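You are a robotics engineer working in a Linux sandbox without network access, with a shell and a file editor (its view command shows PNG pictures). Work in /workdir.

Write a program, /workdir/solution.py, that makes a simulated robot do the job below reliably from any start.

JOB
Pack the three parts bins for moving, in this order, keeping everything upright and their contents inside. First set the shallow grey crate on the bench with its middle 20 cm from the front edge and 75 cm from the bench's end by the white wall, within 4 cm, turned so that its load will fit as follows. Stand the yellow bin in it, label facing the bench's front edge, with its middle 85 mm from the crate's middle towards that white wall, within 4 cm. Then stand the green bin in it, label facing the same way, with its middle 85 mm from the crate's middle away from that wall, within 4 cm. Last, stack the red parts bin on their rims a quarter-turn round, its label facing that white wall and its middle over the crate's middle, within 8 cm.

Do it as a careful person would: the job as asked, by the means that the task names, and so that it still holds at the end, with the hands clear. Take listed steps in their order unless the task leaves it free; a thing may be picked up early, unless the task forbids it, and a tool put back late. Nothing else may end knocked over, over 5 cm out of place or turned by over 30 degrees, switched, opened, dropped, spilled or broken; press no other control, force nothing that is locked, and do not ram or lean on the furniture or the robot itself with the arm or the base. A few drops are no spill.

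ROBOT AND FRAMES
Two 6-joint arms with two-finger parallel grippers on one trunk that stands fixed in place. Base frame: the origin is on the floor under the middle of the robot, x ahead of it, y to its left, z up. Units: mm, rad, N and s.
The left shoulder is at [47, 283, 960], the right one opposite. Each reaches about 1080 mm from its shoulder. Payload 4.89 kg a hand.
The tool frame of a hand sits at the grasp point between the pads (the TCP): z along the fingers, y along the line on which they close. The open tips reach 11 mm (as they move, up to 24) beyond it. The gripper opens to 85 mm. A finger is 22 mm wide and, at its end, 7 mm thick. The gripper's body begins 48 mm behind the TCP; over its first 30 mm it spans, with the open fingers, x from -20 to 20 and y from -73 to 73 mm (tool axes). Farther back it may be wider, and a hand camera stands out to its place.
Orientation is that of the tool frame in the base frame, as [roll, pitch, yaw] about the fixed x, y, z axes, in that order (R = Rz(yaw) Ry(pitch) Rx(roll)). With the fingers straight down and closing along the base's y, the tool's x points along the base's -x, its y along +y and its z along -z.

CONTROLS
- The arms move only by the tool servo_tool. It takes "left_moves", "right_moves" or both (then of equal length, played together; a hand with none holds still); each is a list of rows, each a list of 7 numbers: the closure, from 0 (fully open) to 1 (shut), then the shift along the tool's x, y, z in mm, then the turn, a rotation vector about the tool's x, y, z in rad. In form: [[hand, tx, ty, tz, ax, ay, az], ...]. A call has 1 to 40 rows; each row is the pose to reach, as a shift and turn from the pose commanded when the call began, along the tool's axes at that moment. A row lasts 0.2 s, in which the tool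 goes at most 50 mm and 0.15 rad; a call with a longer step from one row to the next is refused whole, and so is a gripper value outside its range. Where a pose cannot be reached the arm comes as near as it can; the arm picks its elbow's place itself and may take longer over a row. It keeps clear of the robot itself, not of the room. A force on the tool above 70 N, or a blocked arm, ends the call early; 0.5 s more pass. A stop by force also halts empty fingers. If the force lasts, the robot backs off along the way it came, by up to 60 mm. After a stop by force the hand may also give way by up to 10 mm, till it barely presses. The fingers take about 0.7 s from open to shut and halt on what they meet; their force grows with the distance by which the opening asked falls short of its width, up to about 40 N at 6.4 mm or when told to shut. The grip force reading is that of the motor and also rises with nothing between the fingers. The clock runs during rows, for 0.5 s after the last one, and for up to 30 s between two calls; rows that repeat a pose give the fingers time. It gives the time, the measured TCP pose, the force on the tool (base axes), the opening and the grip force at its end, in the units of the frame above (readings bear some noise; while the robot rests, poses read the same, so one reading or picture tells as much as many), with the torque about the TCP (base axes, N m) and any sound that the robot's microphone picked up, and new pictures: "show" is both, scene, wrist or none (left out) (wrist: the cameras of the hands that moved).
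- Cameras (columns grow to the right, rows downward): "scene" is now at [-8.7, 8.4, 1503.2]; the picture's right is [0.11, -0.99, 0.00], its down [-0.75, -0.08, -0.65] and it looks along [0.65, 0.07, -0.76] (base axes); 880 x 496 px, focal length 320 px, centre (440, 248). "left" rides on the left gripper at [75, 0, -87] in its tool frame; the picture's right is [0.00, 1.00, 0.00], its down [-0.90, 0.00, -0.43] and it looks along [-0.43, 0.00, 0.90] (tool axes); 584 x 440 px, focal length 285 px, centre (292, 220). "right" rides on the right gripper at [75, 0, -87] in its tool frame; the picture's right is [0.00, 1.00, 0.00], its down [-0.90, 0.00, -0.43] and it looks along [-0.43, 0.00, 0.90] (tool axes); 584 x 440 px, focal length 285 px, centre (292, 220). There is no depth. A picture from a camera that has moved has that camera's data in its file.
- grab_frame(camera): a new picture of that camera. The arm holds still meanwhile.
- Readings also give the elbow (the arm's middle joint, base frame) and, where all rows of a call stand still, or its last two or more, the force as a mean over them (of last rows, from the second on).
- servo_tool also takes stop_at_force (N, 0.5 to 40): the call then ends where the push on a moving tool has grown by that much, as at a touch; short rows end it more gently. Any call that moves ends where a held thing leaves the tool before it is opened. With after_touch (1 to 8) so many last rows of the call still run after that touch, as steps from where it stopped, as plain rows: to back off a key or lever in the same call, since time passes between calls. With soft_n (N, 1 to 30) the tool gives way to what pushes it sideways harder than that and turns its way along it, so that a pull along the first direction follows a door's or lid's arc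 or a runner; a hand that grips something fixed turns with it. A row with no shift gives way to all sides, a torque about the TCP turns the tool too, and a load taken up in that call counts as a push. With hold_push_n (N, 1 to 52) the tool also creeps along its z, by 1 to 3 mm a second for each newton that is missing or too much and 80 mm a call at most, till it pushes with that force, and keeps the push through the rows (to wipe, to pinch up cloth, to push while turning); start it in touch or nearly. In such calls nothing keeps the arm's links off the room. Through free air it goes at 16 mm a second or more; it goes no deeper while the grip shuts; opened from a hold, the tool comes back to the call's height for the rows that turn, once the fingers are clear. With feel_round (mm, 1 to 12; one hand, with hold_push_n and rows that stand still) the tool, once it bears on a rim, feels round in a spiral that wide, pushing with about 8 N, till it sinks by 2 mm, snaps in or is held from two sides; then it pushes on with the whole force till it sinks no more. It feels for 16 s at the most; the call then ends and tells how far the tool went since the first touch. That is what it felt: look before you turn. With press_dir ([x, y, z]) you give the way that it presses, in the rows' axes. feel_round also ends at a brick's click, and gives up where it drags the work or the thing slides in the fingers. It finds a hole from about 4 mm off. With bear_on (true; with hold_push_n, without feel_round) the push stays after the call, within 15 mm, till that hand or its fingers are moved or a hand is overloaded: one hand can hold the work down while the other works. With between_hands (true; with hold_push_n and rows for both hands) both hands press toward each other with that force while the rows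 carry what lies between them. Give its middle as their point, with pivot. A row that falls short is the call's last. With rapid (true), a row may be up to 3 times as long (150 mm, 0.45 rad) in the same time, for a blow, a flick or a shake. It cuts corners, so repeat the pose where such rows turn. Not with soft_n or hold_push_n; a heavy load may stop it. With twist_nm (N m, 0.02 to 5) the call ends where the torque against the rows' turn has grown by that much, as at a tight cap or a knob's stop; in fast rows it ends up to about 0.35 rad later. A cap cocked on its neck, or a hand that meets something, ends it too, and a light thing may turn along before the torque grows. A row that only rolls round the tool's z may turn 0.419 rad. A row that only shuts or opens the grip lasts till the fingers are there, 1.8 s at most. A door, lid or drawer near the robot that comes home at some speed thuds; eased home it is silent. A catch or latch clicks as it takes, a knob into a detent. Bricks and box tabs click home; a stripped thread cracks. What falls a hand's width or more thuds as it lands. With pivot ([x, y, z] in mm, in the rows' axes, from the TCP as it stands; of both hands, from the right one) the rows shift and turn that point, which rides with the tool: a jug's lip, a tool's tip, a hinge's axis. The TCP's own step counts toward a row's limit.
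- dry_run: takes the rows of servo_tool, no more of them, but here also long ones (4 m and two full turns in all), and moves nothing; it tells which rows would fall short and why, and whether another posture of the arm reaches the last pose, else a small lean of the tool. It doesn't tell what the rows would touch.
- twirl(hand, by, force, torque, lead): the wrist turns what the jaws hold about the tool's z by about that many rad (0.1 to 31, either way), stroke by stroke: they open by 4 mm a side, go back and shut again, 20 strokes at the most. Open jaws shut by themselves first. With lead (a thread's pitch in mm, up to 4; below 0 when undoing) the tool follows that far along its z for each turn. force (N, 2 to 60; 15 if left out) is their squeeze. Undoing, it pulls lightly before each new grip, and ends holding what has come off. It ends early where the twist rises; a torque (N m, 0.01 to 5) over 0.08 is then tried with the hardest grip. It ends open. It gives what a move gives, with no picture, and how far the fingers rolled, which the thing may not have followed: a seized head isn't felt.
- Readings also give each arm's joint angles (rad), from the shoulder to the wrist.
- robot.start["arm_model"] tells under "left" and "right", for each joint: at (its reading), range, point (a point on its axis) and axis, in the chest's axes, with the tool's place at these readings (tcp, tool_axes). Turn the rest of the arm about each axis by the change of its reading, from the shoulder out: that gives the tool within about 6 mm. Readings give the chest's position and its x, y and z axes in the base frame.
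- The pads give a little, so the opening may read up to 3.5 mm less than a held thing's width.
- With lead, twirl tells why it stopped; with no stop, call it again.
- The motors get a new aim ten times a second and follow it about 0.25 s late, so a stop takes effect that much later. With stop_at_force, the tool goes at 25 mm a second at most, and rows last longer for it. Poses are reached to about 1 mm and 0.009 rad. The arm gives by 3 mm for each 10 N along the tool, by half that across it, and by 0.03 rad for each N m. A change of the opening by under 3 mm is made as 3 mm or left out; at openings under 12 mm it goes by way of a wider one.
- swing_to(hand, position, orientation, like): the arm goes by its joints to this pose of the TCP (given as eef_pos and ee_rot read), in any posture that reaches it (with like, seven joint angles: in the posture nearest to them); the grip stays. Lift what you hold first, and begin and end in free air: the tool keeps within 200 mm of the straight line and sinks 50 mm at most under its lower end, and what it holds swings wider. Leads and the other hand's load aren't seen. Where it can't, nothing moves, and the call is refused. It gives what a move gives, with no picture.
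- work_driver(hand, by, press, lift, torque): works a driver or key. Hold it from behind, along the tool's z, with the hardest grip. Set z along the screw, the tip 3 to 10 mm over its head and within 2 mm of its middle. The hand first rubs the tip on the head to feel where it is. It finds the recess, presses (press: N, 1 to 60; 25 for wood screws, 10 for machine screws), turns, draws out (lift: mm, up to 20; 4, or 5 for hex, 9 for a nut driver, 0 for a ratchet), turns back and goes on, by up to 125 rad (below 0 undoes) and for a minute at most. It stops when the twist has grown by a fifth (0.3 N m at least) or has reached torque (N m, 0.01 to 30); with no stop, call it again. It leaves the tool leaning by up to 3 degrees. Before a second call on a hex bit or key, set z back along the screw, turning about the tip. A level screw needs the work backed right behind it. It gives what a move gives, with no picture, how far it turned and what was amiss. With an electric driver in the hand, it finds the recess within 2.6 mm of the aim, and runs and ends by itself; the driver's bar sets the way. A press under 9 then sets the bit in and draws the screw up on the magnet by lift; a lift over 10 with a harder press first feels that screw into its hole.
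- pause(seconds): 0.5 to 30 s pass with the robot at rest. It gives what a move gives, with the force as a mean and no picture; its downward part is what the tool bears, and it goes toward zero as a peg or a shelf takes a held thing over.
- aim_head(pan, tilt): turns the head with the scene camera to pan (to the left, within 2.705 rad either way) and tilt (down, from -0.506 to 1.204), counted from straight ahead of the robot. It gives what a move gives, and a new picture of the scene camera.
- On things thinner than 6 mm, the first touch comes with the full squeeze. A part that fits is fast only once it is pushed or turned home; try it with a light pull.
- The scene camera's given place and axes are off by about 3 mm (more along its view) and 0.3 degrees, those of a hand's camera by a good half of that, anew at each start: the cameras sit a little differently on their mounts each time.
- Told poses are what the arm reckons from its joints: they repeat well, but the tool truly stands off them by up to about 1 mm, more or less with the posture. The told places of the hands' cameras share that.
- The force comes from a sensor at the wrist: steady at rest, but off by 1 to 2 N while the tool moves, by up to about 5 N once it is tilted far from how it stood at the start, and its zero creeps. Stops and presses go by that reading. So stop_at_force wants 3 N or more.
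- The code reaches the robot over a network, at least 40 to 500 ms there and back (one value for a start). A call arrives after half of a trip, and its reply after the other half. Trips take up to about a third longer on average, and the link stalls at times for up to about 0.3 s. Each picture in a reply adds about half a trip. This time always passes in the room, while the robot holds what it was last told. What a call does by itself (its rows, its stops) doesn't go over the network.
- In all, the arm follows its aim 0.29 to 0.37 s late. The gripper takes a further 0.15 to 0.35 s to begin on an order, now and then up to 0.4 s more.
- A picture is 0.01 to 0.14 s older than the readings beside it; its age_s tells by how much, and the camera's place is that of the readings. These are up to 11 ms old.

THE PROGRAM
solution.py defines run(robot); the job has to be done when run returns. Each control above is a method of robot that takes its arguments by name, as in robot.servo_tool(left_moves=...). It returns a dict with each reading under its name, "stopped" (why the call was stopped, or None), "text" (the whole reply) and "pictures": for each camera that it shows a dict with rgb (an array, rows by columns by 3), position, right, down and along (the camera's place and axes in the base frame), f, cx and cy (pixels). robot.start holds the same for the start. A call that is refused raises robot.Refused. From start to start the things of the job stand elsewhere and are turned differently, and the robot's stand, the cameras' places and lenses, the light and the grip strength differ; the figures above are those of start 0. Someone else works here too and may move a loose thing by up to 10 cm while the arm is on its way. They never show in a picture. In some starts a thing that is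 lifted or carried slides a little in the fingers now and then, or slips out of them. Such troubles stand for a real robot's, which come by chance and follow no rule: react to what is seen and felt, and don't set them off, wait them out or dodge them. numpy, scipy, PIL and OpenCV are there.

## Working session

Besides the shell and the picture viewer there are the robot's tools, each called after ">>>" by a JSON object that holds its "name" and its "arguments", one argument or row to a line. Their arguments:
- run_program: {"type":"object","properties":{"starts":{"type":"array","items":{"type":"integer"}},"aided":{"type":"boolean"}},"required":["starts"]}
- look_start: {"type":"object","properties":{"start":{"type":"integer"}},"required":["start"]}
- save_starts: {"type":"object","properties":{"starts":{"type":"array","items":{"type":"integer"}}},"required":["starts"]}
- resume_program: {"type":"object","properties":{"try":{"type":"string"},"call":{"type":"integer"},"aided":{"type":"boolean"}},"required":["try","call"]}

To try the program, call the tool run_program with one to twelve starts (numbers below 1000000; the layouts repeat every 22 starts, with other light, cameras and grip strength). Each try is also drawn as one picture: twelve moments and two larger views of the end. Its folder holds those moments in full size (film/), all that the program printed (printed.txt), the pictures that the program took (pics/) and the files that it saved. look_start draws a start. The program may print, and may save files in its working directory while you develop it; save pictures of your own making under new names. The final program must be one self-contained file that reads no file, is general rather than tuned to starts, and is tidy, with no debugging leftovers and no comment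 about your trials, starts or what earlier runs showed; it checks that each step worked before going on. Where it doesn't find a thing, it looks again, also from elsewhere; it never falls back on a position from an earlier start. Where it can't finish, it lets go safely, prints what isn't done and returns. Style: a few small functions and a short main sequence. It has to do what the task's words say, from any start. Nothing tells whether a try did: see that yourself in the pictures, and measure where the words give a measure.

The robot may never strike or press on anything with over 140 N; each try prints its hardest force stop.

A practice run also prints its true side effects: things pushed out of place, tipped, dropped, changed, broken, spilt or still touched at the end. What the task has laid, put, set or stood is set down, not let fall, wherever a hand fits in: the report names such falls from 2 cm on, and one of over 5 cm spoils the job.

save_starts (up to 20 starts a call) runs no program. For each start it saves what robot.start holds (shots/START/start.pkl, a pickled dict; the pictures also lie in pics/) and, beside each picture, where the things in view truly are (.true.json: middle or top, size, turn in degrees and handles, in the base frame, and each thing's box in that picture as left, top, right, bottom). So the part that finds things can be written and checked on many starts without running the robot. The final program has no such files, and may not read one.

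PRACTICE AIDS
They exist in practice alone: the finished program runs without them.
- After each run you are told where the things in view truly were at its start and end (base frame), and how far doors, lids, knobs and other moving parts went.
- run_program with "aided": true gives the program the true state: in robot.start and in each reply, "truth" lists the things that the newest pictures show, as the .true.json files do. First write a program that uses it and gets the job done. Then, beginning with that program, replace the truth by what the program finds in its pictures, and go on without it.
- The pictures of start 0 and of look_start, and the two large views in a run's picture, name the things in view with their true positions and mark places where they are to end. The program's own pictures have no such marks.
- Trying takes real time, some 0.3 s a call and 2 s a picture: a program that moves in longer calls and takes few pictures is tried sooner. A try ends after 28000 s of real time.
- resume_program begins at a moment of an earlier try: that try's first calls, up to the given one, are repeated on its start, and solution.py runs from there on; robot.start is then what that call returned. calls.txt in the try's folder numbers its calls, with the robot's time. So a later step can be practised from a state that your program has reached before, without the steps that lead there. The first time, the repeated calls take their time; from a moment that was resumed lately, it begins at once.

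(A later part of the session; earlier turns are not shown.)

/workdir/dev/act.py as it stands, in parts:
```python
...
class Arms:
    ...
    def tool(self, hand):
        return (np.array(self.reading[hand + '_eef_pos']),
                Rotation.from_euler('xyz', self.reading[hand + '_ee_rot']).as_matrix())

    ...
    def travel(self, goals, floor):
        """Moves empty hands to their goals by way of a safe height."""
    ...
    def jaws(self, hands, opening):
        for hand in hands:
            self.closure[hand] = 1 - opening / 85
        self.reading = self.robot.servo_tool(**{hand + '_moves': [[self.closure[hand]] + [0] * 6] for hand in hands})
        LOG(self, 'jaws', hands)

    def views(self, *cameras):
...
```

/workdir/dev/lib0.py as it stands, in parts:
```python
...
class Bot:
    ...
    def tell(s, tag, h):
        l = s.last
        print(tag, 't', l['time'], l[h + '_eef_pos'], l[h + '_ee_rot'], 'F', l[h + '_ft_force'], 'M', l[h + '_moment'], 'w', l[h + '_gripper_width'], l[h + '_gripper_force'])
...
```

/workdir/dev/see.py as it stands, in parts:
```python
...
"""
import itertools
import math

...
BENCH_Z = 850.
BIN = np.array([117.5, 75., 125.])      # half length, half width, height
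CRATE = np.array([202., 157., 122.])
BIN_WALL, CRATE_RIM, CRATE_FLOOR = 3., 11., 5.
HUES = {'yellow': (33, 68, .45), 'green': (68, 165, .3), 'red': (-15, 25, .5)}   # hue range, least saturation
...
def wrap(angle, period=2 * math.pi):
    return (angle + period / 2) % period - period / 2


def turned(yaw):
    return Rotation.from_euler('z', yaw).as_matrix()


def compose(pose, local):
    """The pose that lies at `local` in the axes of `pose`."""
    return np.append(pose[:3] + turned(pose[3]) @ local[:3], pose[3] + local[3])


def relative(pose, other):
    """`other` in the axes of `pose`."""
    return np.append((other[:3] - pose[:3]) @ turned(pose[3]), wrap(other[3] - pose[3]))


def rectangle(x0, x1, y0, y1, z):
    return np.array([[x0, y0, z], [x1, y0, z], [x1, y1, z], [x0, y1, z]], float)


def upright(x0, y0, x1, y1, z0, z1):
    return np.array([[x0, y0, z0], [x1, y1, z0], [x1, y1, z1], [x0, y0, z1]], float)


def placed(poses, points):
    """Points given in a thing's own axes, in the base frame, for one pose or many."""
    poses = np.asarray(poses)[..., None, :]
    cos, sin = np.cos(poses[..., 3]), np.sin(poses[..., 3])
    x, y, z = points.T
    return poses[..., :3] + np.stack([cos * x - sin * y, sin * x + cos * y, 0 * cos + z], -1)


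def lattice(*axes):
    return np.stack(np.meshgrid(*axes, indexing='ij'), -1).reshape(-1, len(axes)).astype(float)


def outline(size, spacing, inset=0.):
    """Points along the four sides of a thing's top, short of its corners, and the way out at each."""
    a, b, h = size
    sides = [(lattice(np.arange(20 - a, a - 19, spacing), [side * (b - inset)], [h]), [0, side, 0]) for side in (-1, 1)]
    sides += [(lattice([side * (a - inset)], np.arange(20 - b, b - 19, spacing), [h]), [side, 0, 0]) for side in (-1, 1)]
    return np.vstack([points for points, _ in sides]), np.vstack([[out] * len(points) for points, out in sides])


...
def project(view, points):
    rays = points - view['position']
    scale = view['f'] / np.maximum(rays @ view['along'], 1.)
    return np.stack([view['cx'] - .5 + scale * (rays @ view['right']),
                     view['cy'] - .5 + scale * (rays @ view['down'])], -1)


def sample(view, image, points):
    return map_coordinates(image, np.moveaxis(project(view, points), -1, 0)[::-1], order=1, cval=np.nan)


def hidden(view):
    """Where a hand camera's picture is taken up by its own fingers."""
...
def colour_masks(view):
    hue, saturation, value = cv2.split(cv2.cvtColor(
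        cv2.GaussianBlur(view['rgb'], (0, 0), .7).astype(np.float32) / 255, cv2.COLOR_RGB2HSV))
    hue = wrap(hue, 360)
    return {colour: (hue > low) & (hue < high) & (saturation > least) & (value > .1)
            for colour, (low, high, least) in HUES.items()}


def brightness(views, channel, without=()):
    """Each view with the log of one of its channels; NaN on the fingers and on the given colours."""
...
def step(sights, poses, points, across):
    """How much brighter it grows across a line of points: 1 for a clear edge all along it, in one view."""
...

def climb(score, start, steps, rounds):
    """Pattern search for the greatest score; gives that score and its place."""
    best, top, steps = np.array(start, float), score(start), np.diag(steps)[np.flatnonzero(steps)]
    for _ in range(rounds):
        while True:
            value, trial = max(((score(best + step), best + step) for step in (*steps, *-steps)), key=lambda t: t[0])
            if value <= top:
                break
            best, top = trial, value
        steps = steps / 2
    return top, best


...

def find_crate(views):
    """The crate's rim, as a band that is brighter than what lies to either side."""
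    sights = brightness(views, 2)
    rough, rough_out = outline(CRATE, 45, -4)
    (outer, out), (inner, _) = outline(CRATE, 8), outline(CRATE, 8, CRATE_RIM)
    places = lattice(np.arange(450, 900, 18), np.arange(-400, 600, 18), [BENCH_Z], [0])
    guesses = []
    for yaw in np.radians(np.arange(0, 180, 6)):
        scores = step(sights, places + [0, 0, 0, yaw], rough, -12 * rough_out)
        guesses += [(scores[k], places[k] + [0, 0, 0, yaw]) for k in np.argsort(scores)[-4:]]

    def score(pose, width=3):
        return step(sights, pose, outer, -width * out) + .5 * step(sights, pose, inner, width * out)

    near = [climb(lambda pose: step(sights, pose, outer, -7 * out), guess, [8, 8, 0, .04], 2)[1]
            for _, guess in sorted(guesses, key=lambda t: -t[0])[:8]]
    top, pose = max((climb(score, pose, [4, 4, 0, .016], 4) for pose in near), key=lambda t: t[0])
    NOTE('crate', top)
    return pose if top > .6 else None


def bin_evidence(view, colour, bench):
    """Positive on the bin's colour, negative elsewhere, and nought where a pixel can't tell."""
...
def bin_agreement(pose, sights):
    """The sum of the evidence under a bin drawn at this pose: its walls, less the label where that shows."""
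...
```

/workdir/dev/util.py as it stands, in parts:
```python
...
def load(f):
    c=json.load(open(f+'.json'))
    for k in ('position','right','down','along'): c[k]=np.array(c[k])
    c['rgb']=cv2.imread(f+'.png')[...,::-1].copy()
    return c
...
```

```bash
cd /workdir/runs && grep -v "note" 007_start76/log.txt | tail -32 | cut -c1-260; grep -h "BENCH\|note corner" 007_start*/log.txt | paste - - -
```

```text
PLAN green 9 {'left': array([ -5. , -73.5, 110. ,   3.1])} -3
  101.1 hover move l [ 590.6  561.1 1019.5] 3 F[0.2, 0.3, 0.3] M[-0.01, 0.03, 0.02] w85.1/0.1 
  103.0 hover jaws l [ 590.4  561.1 1019.6] 3 F[0.1, 0.2, 0.4] M[-0.01, 0.02, 0.02] w24.3/0.1 
  SEEN hover green err [0.  0.  0.5 0.2]
  107.1 down move l [590.7 561.2 959.5] 3 F[0.2, 0.2, 0.0] M[-0.01, 0.04, 0.03] w24.3/0.1 
  109.5 down jaws l [590.6 561.  960. ] 3 F[-0.1, 0.6, 0.7] M[-0.46, 0.28, -0.05] w3.2/29.1 
  111.2 lift move l [ 591.6  560.3 1063. ] 3 F[0.2, 0.2, -0.9] M[-0.01, 0.06, 0.03] w0.0/23.3 stopped in row 5 (left hand): the held thing left the tool; the commanded pose is now the measured one
time: 111.2
left_eef_pos: [591.6, 560.3, 1063.0]
left_ee_rot: [3.131, 0.002, -3.086]
left_ft_force: [0.2, 0.2, -0.9]
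left_moment: [-0.01, 0.06, 0.03]
left_gripper_width: 0.0
left_gripper_force: 23.3
left_joint angles: [-0.501, 0.113, 0.0, 1.658, 1.777, 1.58, -0.445]
left_elbow: [105.1, 436.9, 1382.1]
right_eef_pos: [380.3, -280.5, 1330.2]
right_ee_rot: [3.14, 0.0, 3.142]
right_ft_force: [-0.1, 0.0, 0.7]
right_moment: [-0.01, -0.03, 0.01]
right_gripper_width: 85.1
right_gripper_force: 0.0
right_joint angles: [0.016, -0.269, 0.0, 1.297, 1.028, 1.569, 0.016]
right_elbow: [-52.9, -415.0, 1370.1]
left joints allow a turn about the tool's z of: [2.618, -3.491]
chest position: [-0.1, -0.0, 960.1]
chest axes: [[1.0, 0.0, 0.0], [0.0, 1.0, 0.0], [0.0, 0.0, 1.0]]
head pan, tilt: [0.0, 0.749]
stopped in row 5 (left hand): the held thing left the tool; the commanded pose is now the measured one
  112.4 lift pause l [ 591.6  560.3 1063. ] 3 F[0.2, -0.1, -1.1] M[0.05, 0.06, 0.02] w0.0/23.1 
    TRUE green [587. 497. 912.] -177 tilt 0.0
    INHAND green left [ -2.9  10.5 103.5   0.2] tilt 0.0
    note corner 0.77 0.09	    note corner 0.58 0.09	  BENCH err [-6.  -2.   0.   3.1]
    note corner 0.34 0.16	    note corner 0.42 0.11	  BENCH err [-7.3 -6.   0.   3.1]
    note corner 0.54 0.14	    note corner 0.83 0.14	  BENCH err [-6.   0.   0.   3.1]
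    note corner 1.17 0.08	    note corner 1.29 0.08	  BENCH err [-2.  -4.   0.   3.1]
    note corner 0.43 0.11	    note corner 0.59 0.21	  BENCH err [-4.   6.   0.   3.1]
    note corner 0.28 0.09	    note corner 0.39 0.09	  BENCH err [-6.  -4.   0.   3.1]
    note corner 0.57 0.10	    note corner 0.63 0.14	  BENCH err [-4.   4.   0.   3.1]
    note corner 0.49 0.13	    note corner 0.53 0.13	  BENCH err [-6.  -4.   0.   3.1]
    note corner 0.53 0.20	    note corner 0.75 0.20	  BENCH err [ 1.3 -2.   0.   3.1]
    note corner 0.65 0.12	    note corner 0.54 0.12	  BENCH err [-5.3  2.   0.   3.1]
    note corner 0.37 0.18	    note corner 0.40 0.20	  BENCH err [-2.   4.   0.   3.1]
```

```bash
cd /workdir/dev && cat > rec.py <<'EOF'
import pickle,glob,cv2,numpy as np
def rec(s):
    R=pickle.load(open(sorted(glob.glob(f'/workdir/runs/*_start{s}/rec.pkl'))[-1],'rb'))
    for r in R:
        for v in r['views']:
            if v['rgb'].ndim<3: v['rgb']=cv2.imdecode(v['rgb'],1)
    return R
def sheet(ims,cols,f='/workdir/view/a.png',k=1):
    h=max(i.shape[0] for i in ims); w=max(i.shape[1] for i in ims)
    ims=[cv2.copyMakeBorder(i,0,h-i.shape[0],0,w-i.shape[1],0) for i in ims]
    ims+=[ims[0]*0]*(-len(ims)%cols)
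    a=np.vstack([np.hstack(ims[i:i+cols]) for i in range(0,len(ims),cols)])
    cv2.imwrite(f,cv2.resize(a,None,fx=k,fy=k,interpolation=cv2.INTER_AREA)[...,::-1])
EOF
python3 - <<'EOF'
from rec import *
sheet([rec(s)[1]['views'][2]['rgb'] for s in (66,67,71,73,75,76)],3,k=.8)
EOF
```

```text
(no output)
```

View /workdir/view/a.png

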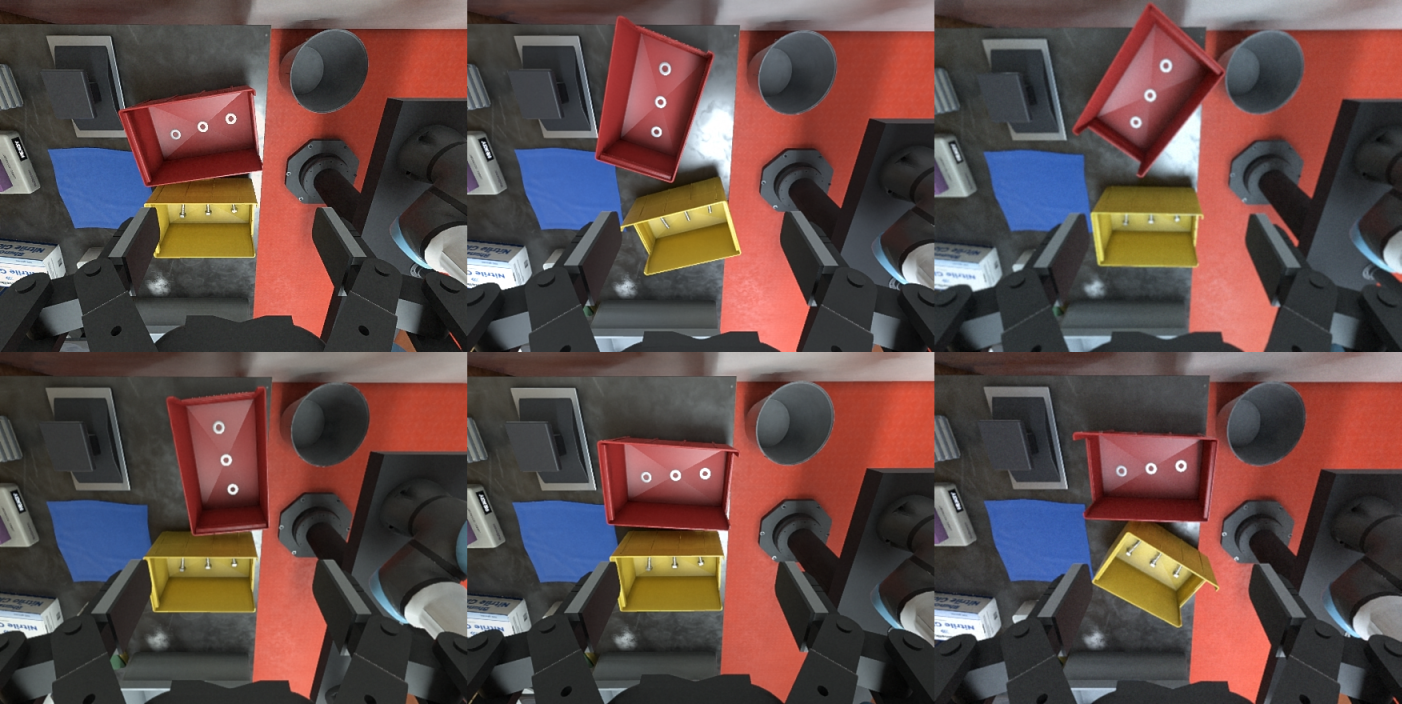

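```bash
cd /workdir/dev && python3 - <<'EOF'
from rec import *
R=rec(71)
print([(i,r['tag'],r['name']) for i,r in enumerate(R)])
sel=[r for r in R if r['name']=='yellow' and r['tag'] in('hover','down','lift')]
R2=rec(72)
sel2=[r for r in R2 if r['name']=='red' and r['tag'] in('hover','lift','carry')]
sheet([r['views'][1]['rgb'] for r in sel]+[r['views'][0]['rgb'][:440,200:784] for r in sel]+[r['views'][1]['rgb'] for r in sel2]+[r['views'][0]['rgb'][:440,296:880] for r in sel2],3,k=.75)
EOF
```

```text
[(0, 'park', 'all'), (1, 'look', 'crate'), (2, 'hover', 'crate'), (3, 'down', 'crate'), (4, 'lift', 'crate'), (5, 'carry', 'crate'), (6, 'lower', 'crate'), (7, 'check', 'crate'), (8, 'look', 'yellow'), (9, 'hover', 'yellow'), (10, 'down', 'yellow'), (11, 'lift', 'yellow'), (12, 'carry', 'yellow'), (13, 'lower', 'yellow'), (14, 'check', 'yellow'), (15, 'look', 'green'), (16, 'hover', 'green'), (17, 'down', 'green'), (18, 'lift', 'green'), (19, 'carry', 'green'), (20, 'lower', 'green'), (21, 'check', 'green'), (22, 'look', 'red'), (23, 'hover', 'red'), (24, 'down', 'red'), (25, 'lift', 'red')]
```

View /workdir/view/a.png

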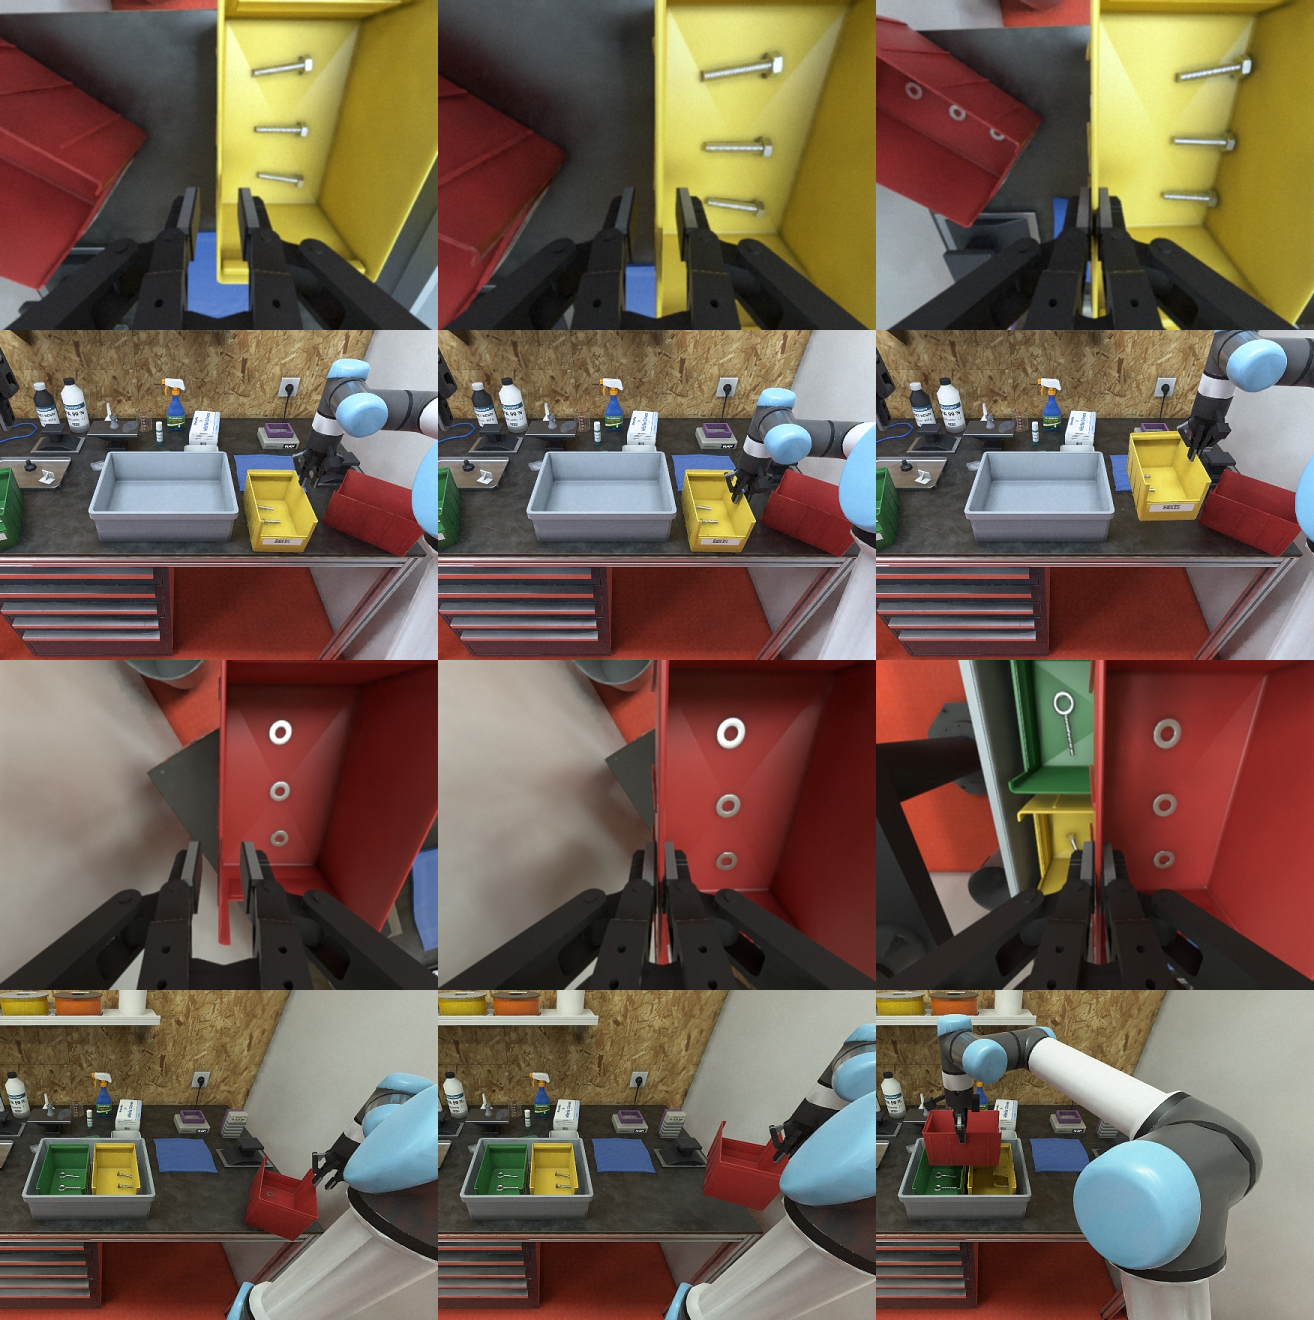

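```bash
cd /workdir/dev && cat > t_h.py <<'EOF'
import sys,time
from rec import *
import see
from see import *
see.NOTE=lambda *a:0
np.set_printoptions(precision=0,suppress=True,linewidth=200)
for s in range(66,77):
    R=rec(s); c=R[0]['true']['crate']; bench=np.array([c[0]-215,c[1]-930,850,0]); out={}
    for r in R:
        n=r['name']
        if n not in HUES or r['tag'] not in ('hover','lift','carry'): continue
        t=r['true'][n][:4]-[0,0,62.5,0]
        if r['true'][n][4]>10: continue
        sights=[(v,bin_evidence(v,n,bench)) for v in r['views']]
        if r['tag']=='hover':
            sc,p=climb(lambda p:bin_agreement(p,sights),t+[3,-3,0,.01],[8,8,0,.04],4)
            e=relative(t,p); e[3]=np.degrees(e[3]); e=e[[0,1,3]]
        else:
            sc,p=climb(lambda p:bin_agreement(compose(t,p),sights[:1]),[5,0,5,0],[8,0,8,0],4); e=p[[0,2]]
            sc,p=climb(lambda p:bin_agreement(compose(t,p),sights),[5,0,5,0],[8,0,8,0],4); e=np.append(e,p[[0,2]])
        out.setdefault(r['tag'],[]).append(f'{n[0]}{e}')
    print(s,*[k+' '+' '.join(v) for k,v in out.items()],sep=' | ')
EOF
python3 t_h.py
```

```text
66 | hover y[-3. -1.  0.] g[-1. -2.  0.] r[-3. -2.  0.] | lift y[ 1.  3. -3.  1.] g[5. 6. 4. 4.] r[-4. -4. -2.  1.] | carry y[ -7.   1. -11.  -3.] g[ -9.  -3. -16.  -7.] r[ 1. -5.  0. -1.]
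67 | hover y[-4. -1. -1.] g[ 2. -3. -0.] r[11. -1.  0.] | lift y[-1.  5.  1.  1.] g[15.  6. 19. -1.] r[-4.  4. -5.  1.] | carry y[-6.  6.  3. 13.] g[-7.  5.  9. 17.] r[-2.  3. -2.  2.]
68 | hover y[-0. -3. -0.] g[4. 2. 0.] r[-16.   2.   1.] | lift y[-6. -3.  7.  9.] g[ -1.  -1. -12.  -9.] r[22. -3. 18. -5.] | carry y[3. 4. 4. 5.] g[  1.   1. -13.  -9.] r[-1. -6. -1. -6.]
69 | hover y[-3.  2.  1.] g[7. 0. 0.] r[ 0.  1. -0.] | lift y[ -7.  -1. -11.  -3.] g[  8.  -3.  15. -10.] r[-15.  -3. -14.  -4.] | carry y[ -5.   2. -11.  -3.] g[ 0.  5. -1.  4.] r[-6. -3. -6. -3.]
70 | hover y[-3.  0.  1.] g[-1. -1.  0.] r[11. -1. -1.] | lift y[ -6.  -2. -11.  -9.] g[-2.  2. -5. -1.] r[ 21. -13.  27. -16.] | carry y[ -4.   1. -17. -13.] g[-6.  1. -3. -1.] r[-6. -4. -6. -1.]
71 | hover y[-0.  1. -0.] g[ 1. -0. -0.] r[ 1. -1. -0.] | lift y[ 6.  5. -1. -1.] g[ 5.  5. -6. -3.] r[-2. -1.  2. -3.] | carry g[3. 3. 3. 3.]
72 | hover y[ 2. -3.  0.] g[-3. -1. -1.] r[ 4. -1.  1.] | lift y[-1. -3. -1. -3.] g[-5. -3. -5. -3.] r[  6.  -5.  14. -12.] | carry y[4. 4. 5. 4.] g[1. 1. 1. 1.] r[-2. -6. -2. -3.]
73 | hover y[-2.  1. -1.] g[ 5. -0. -0.] r[-3. -1.  0.] | lift y[ 1.  7. -3.  1.] g[ -5.  -1. -14.  -8.] r[ 3. -5.  3. -5.] | carry y[1. 6. 1. 6.] g[-10.  -3. -16. -11.] r[ 1. -1.  1. -5.]
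74 | hover y[-6. -3.  0.] g[-1. -2. -0.] r[-5. -2. -1.] | lift y[-3.  5. -3.  5.] g[-2.  5. -3. -7.] r[-5. -1. -5. -1.] | carry y[-5.  5. -5.  5.] g[-3.  5. -3.  5.] r[-5.  2. -5.  0.]
75 | hover y[-1.  3.  0.] g[-0. -4.  1.] r[-1. -1.  1.] | lift y[2. 2. 4. 5.] g[4. 2. 3. 4.] r[-16.  -9. -28. -19.] | carry y[ 0.  3. -3.  1.] g[1. 3. 1. 6.] r[-6. -5. -6. -5.]
76 | hover y[ 1. -2.  2.] g[-4. -1.  0.] | lift y[-10. -10.  -6.  -5.] g[-9. -8. -2.  0.] | carry y[7. 5. 5. 3.]
```

```bash
cd /workdir/dev && cat > exp2.py <<'EOF'


def NOTE(*a): pass
def LOG(*a): pass
def TRUTH(*a): pass
def run(robot):
    import pickle
    arms = Arms(robot)
    arms.travel({'left': np.array([380., 380, 1330, 0])}, 1100)
    arms.travel({'right': np.array([300., -30, 1420, 0])}, 1100)
    robot.aim_head(pan=0, tilt=.2)
    out = []
    for o in (24, 14, 10, 3):
        arms.jaws(['right'], o)
        out.append((arms.views('scene')[0], arms.tool('right'), arms.reading['right_gripper_width']))
    pickle.dump(out, open('d.pkl', 'wb'))
EOF
cat see.py act.py exp2.py > ../solution.py
```

```text
(no output)
```

>>> {"name": "run_program", "arguments": {
  "starts": [0],
  "aided": true
}}

```text
start 0: the program ran to its end; ended at 14 s after 11 calls; force stops 0; side effects: none; picture: runs/008_start0/film.png
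truly, at the start (base frame, mm): shallow crate middle [715.0, 230.0, 911.0], turned -90.0 degrees; finishing end top [800.0, 100.0, 850.0], turned -90.0 degrees; parts bin middle [640.0, -300.0, 912.0], turned -90.0 degrees; parts bin middle [604.0, 581.0, 912.0], turned -28.0 degrees; parts bin middle [643.0, -504.0, 912.0], turned -81.0 degrees
truly, at the end (base frame, mm): shallow crate middle [715.0, 230.0, 911.0], turned -90.0 degrees; finishing end top [800.0, 100.0, 850.0], turned -90.0 degrees; parts bin middle [640.0, -300.0, 912.0], turned -90.0 degrees; parts bin middle [604.0, 581.0, 912.0], turned -28.0 degrees; parts bin middle [643.0, -504.0, 912.0], turned -81.0 degrees
```

```bash
cd /workdir/dev && python3 - <<'EOF'
from rec import *
from see import *
D=pickle.load(open('../runs/008_start0/d.pkl','rb'))
ims=[]
for v,(p,R),w in (D[0],D[1],D[3]):
    K=4
    P=lattice(np.arange(90,-90,-1/K),[-11.],np.arange(-80,40,1/K))[:,[1,0,2]]*[-1,1,1]
    uv=project(v,p+P@R.T).reshape(180*K,120*K,2).transpose(1,0,2).astype('f4')
    im=cv2.remap(v['rgb'],uv[...,0],uv[...,1],cv2.INTER_CUBIC)
    im=(255*(im/255)**.5).astype('u1')
    for z in range(-80,40,10):
        cv2.line(im,(0,(z+80)*K),(180*K,(z+80)*K),(0,255,0) if z==0 else (0,120,255),1); cv2.putText(im,str(z),(0,(z+80)*K),0,.5,(255,0,0))
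    for y in range(-90,90,10): cv2.line(im,((y+90)*K,0),((y+90)*K,120*K),(0,255,0) if y==0 else (0,120,255),1)
    cv2.putText(im,str(w),(600,460),0,1,(255,0,0),2)
    ims.append(im)
sheet(ims,2)
EOF
```

```text
(no output)
```

View /workdir/view/a.png

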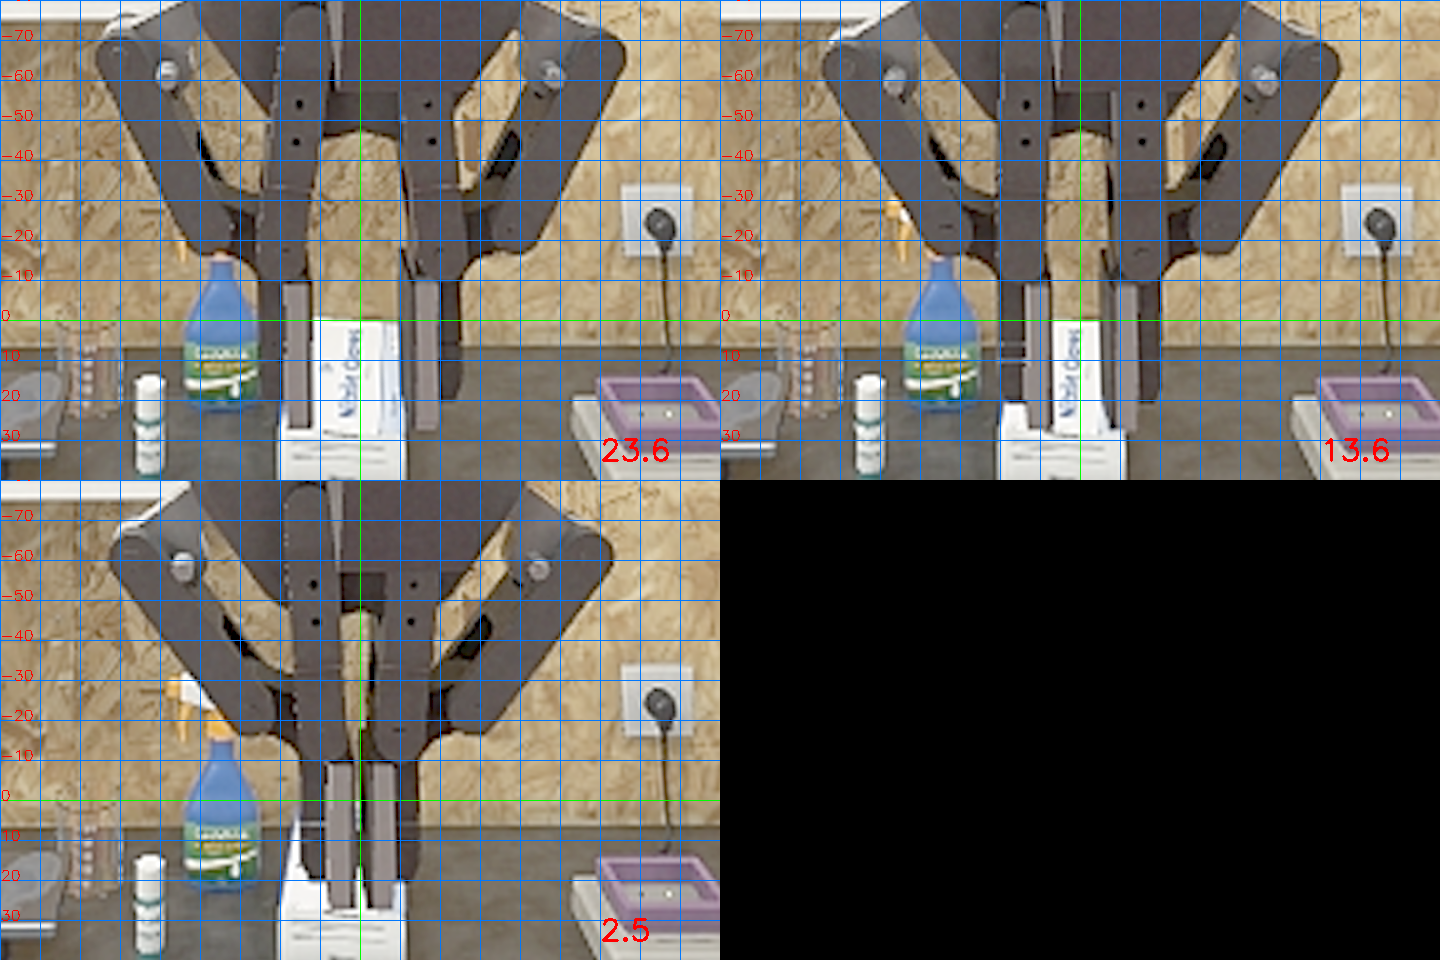

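```bash
cd /workdir/dev && grep -h "note yellow\|note green\|note red\|note crate\|SEEN" ../runs/007_start*/log.txt | paste - - | awk '{ if ($2=="crate") {k="crate "$5; v=$3} else {k="bin "$6; v=$4}; a[k]=a[k]" "v } END {for (k in a) print k": "a[k]}' | cut -c1-400; grep -B1 "SEEN check green" ../runs/007_start71/log.txt
python3 - <<'EOF'
from rec import *
import see
from see import *
np.set_printoptions(precision=0,suppress=True,linewidth=200)
sc=[0]
def N(n,v): sc[0]=v
see.NOTE=N
src=open('see.py').read().replace('if top > .6','if top > 0'); exec(src); NOTE=N
for s in range(66,77):
    R=rec(s); out=[]
    for r in R:
        if r['name'] in HUES and r['tag']=='carry' or r['tag']=='end':
            p=find_crate(r['views']); t=r['true']['crate']
            out.append(f"{r['name'][0]} {p[:2]-t[:2]} {np.degrees(wrap(p[3]-t[3],np.pi)):.1f} {sc[0]:.2f}")
    print(s,*out,sep=' | ')
EOF
```

```text
crate hover:  1.09 0.86 1.03 1.04 1.12 1.06 1.02 1.16 0.97 1.08 0.95
bin hover:  0.93 0.94 0.95 0.77 0.92 0.95 0.87 0.91 0.57 0.74 0.92 0.94 0.84 0.95 0.84 0.78 0.89 0.45 0.62 0.94 0.92 0.68 0.94 0.93 0.73 0.61 0.93 0.66 0.75 0.94 0.81 0.90
bin look:  0.78 0.87 0.82 0.46 0.81 0.80 0.65 0.87 0.85 0.43 0.81 0.72 0.57 0.87 0.70 0.62 0.84 0.76 0.34 0.89 0.76 0.41 0.86 0.76 0.47 0.84 0.82 0.42 0.83 0.76 0.54 0.84
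crate park:  1.73 1.62 2.07 1.92 2.16 2.10 1.88 2.22 2.00 1.68 1.96
bin check:  0.75 0.80 0.87 0.49 0.82 0.90 0.63 0.79 0.94 0.43 0.77 0.86 0.53 0.81 0.87 0.67 0.49 0.32 0.80 0.87 0.39 0.74 0.87 0.44 0.67 0.90 0.42 0.83 0.84 0.52
crate check:  1.58 1.44 1.72 1.74 1.78 1.79 1.46 1.82 1.58 1.63 1.60
crate look:  1.77 1.77 2.01 1.96 2.02 2.03 1.75 2.04 1.87 1.98 1.87
bin park:  0.80 0.89 0.88 0.46 0.63 0.91 0.61 0.93 0.93 0.40 0.92 0.68 0.56 0.79 0.85 0.67 0.91 0.93 0.29 0.92 0.79 0.36 0.90 0.77 0.40 0.92 0.84 0.36 0.79 0.76 0.48 0.86 0.72
    note green 15619.00 0.49
  SEEN check green err [ 23.    5.  -57.5 179.6]
66 | y [ 3. -3.] -0.0 1.17 | g [4. 0.] 0.0 1.03 | r [ 3. -2.] 0.3 1.29 | a [-0. -0.] 0.0 2.31
67 | y [10. -2.] 0.0 0.98 | g [ 8. -0.] 0.2 0.85 | r [ -12. -328.] -6.7 0.26 | a [ 2. -1.] -0.0 2.01
68 | y [-4. -1.] 0.4 1.02 | g [-4. -1.] 0.9 1.06 | r [-2. -1.] 0.4 1.21 | a [-3. -3.] 0.5 2.32
69 | y [-0.  0.] 0.2 1.14 | g [-166.    0.] 0.5 0.72 | r [0. 2.] 0.6 1.23 | a [-0. -0.] 0.3 2.46
70 | y [-1.  2.] 0.2 1.03 | g [0. 2.] 0.2 1.09 | r [-0.  4.] 0.3 1.24 | a [-1.  1.] 0.5 2.65
71 | y [-4. -1.] -0.2 0.72 | g [-2. -1.] 0.2 0.97
72 | y [-6. -2.] 0.3 1.21 | g [-158.    0.] 0.3 0.78 | r [ 42. -43.] -90.0 0.80 | a [-2. -2.] 0.2 2.56
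73 | y [ 0. -4.] -0.2 0.96 | g [-73.  -2.] -0.5 0.60 | r [ 44. -48.] 89.8 0.86 | a [-2. -2.] 0.1 2.56
74 | y [4. 3.] 0.6 1.00 | g [4. 2.] 0.8 1.02 | r [0. 2.] 0.6 1.12 | a [0. 2.] 0.5 2.57
75 | y [-2.  0.] -0.3 1.02 | g [-1.  2.] -0.3 0.99 | r [-133.  142.] -89.4 0.53 | a [-0. -0.] 0.2 1.87
76 | y [-170.   -2.] -0.6 0.63
```

```bash
cd /workdir/dev && python3 - <<'EOF'
s=open('see.py').read()
a=s.index('def find_crate(views):')
s=s[:a]+'''def fit_crate(sights, guess):
    """The best fit near a guess, and its score: the rim is a band that is brighter than what lies to either side."""
    (outer, out), (inner, _) = outline(CRATE, 8), outline(CRATE, 8, CRATE_RIM)
    _, guess = climb(lambda pose: step(sights, pose, outer, -7 * out), guess, [8, 8, 0, .04], 2)
    return climb(lambda pose: step(sights, pose, outer, -3 * out) + .5 * step(sights, pose, inner, 3 * out),
                 guess, [4, 4, 0, .016], 4)


def find_crate(views, near=None):
    """The crate, anywhere on the bench or close to a given pose; None if it isn't seen."""
    sights, guesses = brightness(views, 2), [near]
    if near is None:
        rim, out = outline(CRATE, 45, -4)
        poses = lattice(np.arange(450, 950, 18), np.arange(-400, 600, 18), [BENCH_Z], np.radians(np.arange(0, 180, 6)))
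        guesses = poses[np.argsort(step(sights, poses, rim, -12 * out))[-10:]]
    score, pose = best(fit_crate(sights, guess) for guess in guesses)
    NOTE('crate', score)
    return pose if score > .6 else None


def bin_evidence(view, colour, bench):
    """Positive on the bin's colour, negative elsewhere, and nought where a pixel can't tell."""
    masks = colour_masks(view)
    evidence = np.where(masks[colour], 1, np.where(sum(masks.values()), -.3, -1)).astype(np.float32)
    rows, cols = np.indices(evidence.shape)[..., None] + .5
    rays = view['along'] * view['f'] + (cols - view['cx']) * view['right'] + (rows - view['cy']) * view['down']
    on_top = view['position'] + rays * (BENCH_Z - view['position'][2]) / np.minimum(rays[..., 2:], -1)
    maybe_floor = masks['red'] & ((on_top - bench[:3]) @ turned(bench[3])[:, 0] < 8)
    evidence[hidden(view) | maybe_floor & (colour == 'red')] = 0
    return evidence


def draw_bin(view, pose):
    """A bin at this pose as the camera would see it: 1 on its walls, -1 on its label."""
    a, b, h = BIN - [1, 1, 0]
    faces = [rectangle(-a, a, -b, b, 0), upright(-a, -b, -a, b, 0, h), upright(a, -b, a, b, 0, 65)]
    faces += [upright(*ends, 0, h) for y in (-b, b) for ends in ((-a, y, a, y), (a, y, a, .82 * y))]
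    corners = placed(pose, np.vstack(faces + [upright(a, -54, a, 54, 32, 56)]))
    *walls, label = np.int32(np.clip(project(view, corners), -2e4, 2e4).reshape(-1, 4, 2) * 16)
    drawing = np.zeros(view['rgb'].shape[:2], np.float32)
    for wall in walls:
        cv2.fillConvexPoly(drawing, wall, 1, shift=4)
    if (view['position'] - pose[:3]) @ [math.cos(pose[3]), math.sin(pose[3]), 0] > a:
        cv2.fillConvexPoly(drawing, label, -1, shift=4)
    return drawing


def agreement(sights, pose):
    return sum(float(np.vdot(draw_bin(view, pose), evidence)) for view, evidence in sights)


def find_bin(sights, heights):
    """The bin that the evidence shows standing upright at one of these heights; None if it isn't seen so."""
    guesses = []
    for height in heights:
        places = lattice(np.arange(400, 1000, 20), np.arange(-1000, 1100, 20), [height], [0])
        core = placed(places, lattice(*[np.arange(-75, 76, 25)] * 2, [80]))
        middle = places[sum(np.nan_to_num(sample(*sight, core)).sum(-1) for sight in sights).argmax()]
        guesses += [middle + [0, 0, 0, yaw] for yaw in np.radians(np.arange(0, 360, 45))]
    fit = functools.partial(agreement, sights)
    rough = sorted((climb(fit, guess, [24, 24, 0, .24], 3) for guess in guesses), key=lambda t: -t[0])
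    score, pose = best(climb(fit, guess, [4, 4, 0, .04], 4) for _, guess in rough[:4])
    around = sum((evidence[cv2.dilate(draw_bin(view, pose), np.ones((61, 61))) > 0] > 0).sum() for view, evidence in sights)
    NOTE('bin', score, score / max(around, 1))
    return pose if score > max(1500, .3 * around) else None
'''
s=s.replace("import itertools\n","import functools\nimport itertools\n")
s=s.replace('''    best, top, steps = np.array(start, float), score(start), np.diag(steps)[np.flatnonzero(steps)]
    for _ in range(rounds):
        while True:
            value, trial = max(((score(best + step), best + step) for step in (*steps, *-steps)), key=lambda t: t[0])
            if value <= top:
                break
            best, top = trial, value
        steps = steps / 2
    return top, best
''','''    top, place, steps = score(start), start, np.diag(steps)[np.flatnonzero(steps)]
    for _ in range(rounds):
        while (trial := best((score(place + shift), place + shift) for shift in (*steps, *-steps)))[0] > top:
            top, place = trial
        steps = steps / 2
    return top, place
''').replace('''def climb(score''','''def best(trials):
    return max(trials, key=lambda trial: trial[0])


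def climb(score''')
open('see.py','w').write(s)
EOF
cat > t_q.py <<'EOF'
import sys,time
from rec import *
import see
from see import *
np.set_printoptions(precision=0,suppress=True,linewidth=200)
sc=[0]
def N(n,*v): sc[:]=v
see.NOTE=N
for s in range(66,77):
    R=rec(s); out=[]; c=R[0]['true']['crate']; bench=np.array([c[0]-215,c[1]-930,850,0]); t0=time.time()
    for r in R:
        n=r['name']
        if n in HUES and r['tag']=='carry' and 'c' in sys.argv[1]:
            t=r['true']['crate'][:4]-[0,0,61,0]
            for d in ([3,-3,0,0],[0,40,0,0],[60,0,0,0],[0,-90,0,0]):
                p=find_crate(r['views'],t+d)
                out.append(f"{'|'+n[0] if d[0]==3 else ''}{None if p is None else p[:2]-t[:2]}{sc[0]:.2f}")
        if r['tag'] in('look','check','park') and 'b' in sys.argv[1]:
          for n in ([n] if n!='all' else ['crate',*HUES]):
            if n=='crate':
                p=find_crate(r['views'][:2] if r['tag']=='look' else r['views']);t=r['true']['crate']; out.append(f"c{p[:2]-t[:2]}"); continue
            t=r['true'][n][:4]-[0,0,62.5,0]
            p=find_bin([(v,bin_evidence(v,n,bench)) for v in r['views']],[850,980] if n=='red' else [850])
            e=p-t; e[3]=np.degrees(wrap(e[3]))
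            out.append(f"{n[0]}{sc[1]:.2f}"+(f'{e}' if np.abs(e).max()>7 else ''))
    print(s,*out,'%.0fs'%(time.time()-t0))
EOF
python3 t_q.py b; python3 t_q.py c
```

```text
66 c[0. 0.] y0.94 g0.91 r0.88 c[-0.  0.] c[0. 0.] y0.90 y0.87 g0.89 g0.83 r0.82 r0.88 5s
67 c[ 3. -0.] y0.93 g0.64[10.  6.  0.  0.] r0.92[10. -5.  0. -4.] c[ 4. -1.] c[ 4. -1.] y0.83 y0.88 g0.84 g0.85 r0.81 r0.90 5s
68 c[-2. -4.] y0.96 g0.95 r0.93 c[-2. -4.] c[-3. -4.] y0.93 y0.90 g0.89 g0.84 r0.85 r0.94 5s
69 c[-0.  0.] y0.93 g0.93 r0.81 c[0. 1.] c[2. 1.] y0.87 y0.88 g0.83 g0.82 r0.79 r0.90 5s
70 c[-0.  2.] y0.95 g0.81 r0.90[10.  0.  0. -1.] c[0. 2.] c[0. 2.] y0.88 y0.83 g0.91 g0.86 r0.72[ 9. -0.  0. -0.] r0.89 5s
71 c[-2. -1.] y0.96 g0.94 r0.93 c[-2. -1.] c[-2. -0.] y0.86 y0.93 g0.85 g0.52[  23.    2.  -62. -179.] r0.76 4s
72 c[-3. -0.] y0.94 g0.94 r0.93 c[-4.  0.] c[-3.  0.] y0.94 y0.90 g0.91 g0.84 r0.86 r0.91 5s
73 c[-0. -2.] y0.94 g0.92 r0.89 c[ 1. -3.] c[ 0. -2.] y0.93 y0.88 g0.88 g0.80 r0.84 r0.91 5s
74 c[0. 2.] y0.93 g0.93 r0.94 c[1. 2.] c[2. 2.] y0.93 y0.89 g0.84 g0.71 r0.89 r0.94 5s
75 c[0. 2.] y0.95 g0.80[ 7. 10.  0. -2.] r0.93 c[2. 2.] c[2. 2.] y0.91 y0.91 g0.87 g0.86 r0.84 r0.89 5s
76 c[-2. -3.] y0.93 g0.87 r0.85[ 9.  4.  0. -1.] c[-2. -3.] c[-3. -2.] y0.91 y0.84 g0.85 4s
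66 |y[ 2. -3.]1.16 None0.48 [39. -2.]0.95 None0.43 |g[4. 0.]1.03 None0.59 [35.  0.]0.62 None0.53 |r[ 2. -2.]1.29 [ 2. 23.]0.74 [48. -2.]0.65 [   2. -106.]0.60 0s
67 |y[10. -2.]0.98 None0.53 [42. -1.]0.66 None0.40 |g[ 8. -0.]0.84 None0.52 None0.40 None0.41 |r[ 6. -2.]0.85 None0.43 None0.55 None0.34 0s
68 |y[-4. -1.]1.02 None0.49 [36. -2.]0.82 None0.38 |g[-4. -2.]1.05 None0.57 [33. -2.]0.68 None0.38 |r[-2. -2.]1.22 [-2. 34.]0.72 None0.59 [ -3. -92.]0.61 0s
69 |y[-0.  0.]1.14 None0.59 [39.  0.]0.88 None0.44 |g[1. 2.]1.05 [ 0. 42.]0.62 [40.  2.]0.66 None0.49 |r[0. 2.]1.23 [ 0. 42.]0.73 [85.  3.]0.61 None0.57 0s
70 |y[-1.  2.]1.03 None0.48 [40. -0.]0.69 None0.39 |g[-1.  2.]1.09 None0.55 [35.  2.]0.69 None0.43 |r[0. 4.]1.26 [-0. 44.]0.72 [79.  4.]0.62 [ -0. -76.]0.67 0s
71 |y[-4. -1.]0.73 [-4. 30.]0.64 [-4. -1.]0.73 None0.31 |g[-2. -1.]0.97 None0.47 None0.55 None0.35 0s
72 |y[-6. -1.]1.21 None0.48 [73.  1.]0.67 None0.47 |g[-6.  1.]1.03 None0.59 [32.  2.]0.60 None0.45 |r[-2. -1.]1.13 [-2. 40.]0.63 None0.48 None0.57 0s
73 |y[ 0. -4.]0.96 None0.51 [39. -4.]0.72 None0.46 |g[ 1. -2.]1.12 None0.52 [39. -2.]0.67 None0.50 |r[ 0. -4.]1.29 [ 0. 32.]0.79 [68. -4.]0.67 [  0. -88.]0.75 0s
74 |y[4. 3.]1.00 None0.55 [42.  4.]0.77 None0.46 |g[4. 2.]1.02 None0.54 [41.  2.]0.67 None0.39 |r[0. 2.]1.12 [ 0. 40.]0.69 [70.  4.]0.60 None0.53 0s
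75 |y[-2.  0.]1.02 None0.58 [38.  0.]0.64 None0.42 |g[-0.  2.]0.99 None0.52 [40.  2.]0.62 None0.39 |r[0. 2.]1.21 [ 0. 40.]0.71 [72.  2.]0.61 [  0. -72.]0.62 0s
76 |y[-6. -2.]0.93 None0.51 None0.43 None0.41 0s
```

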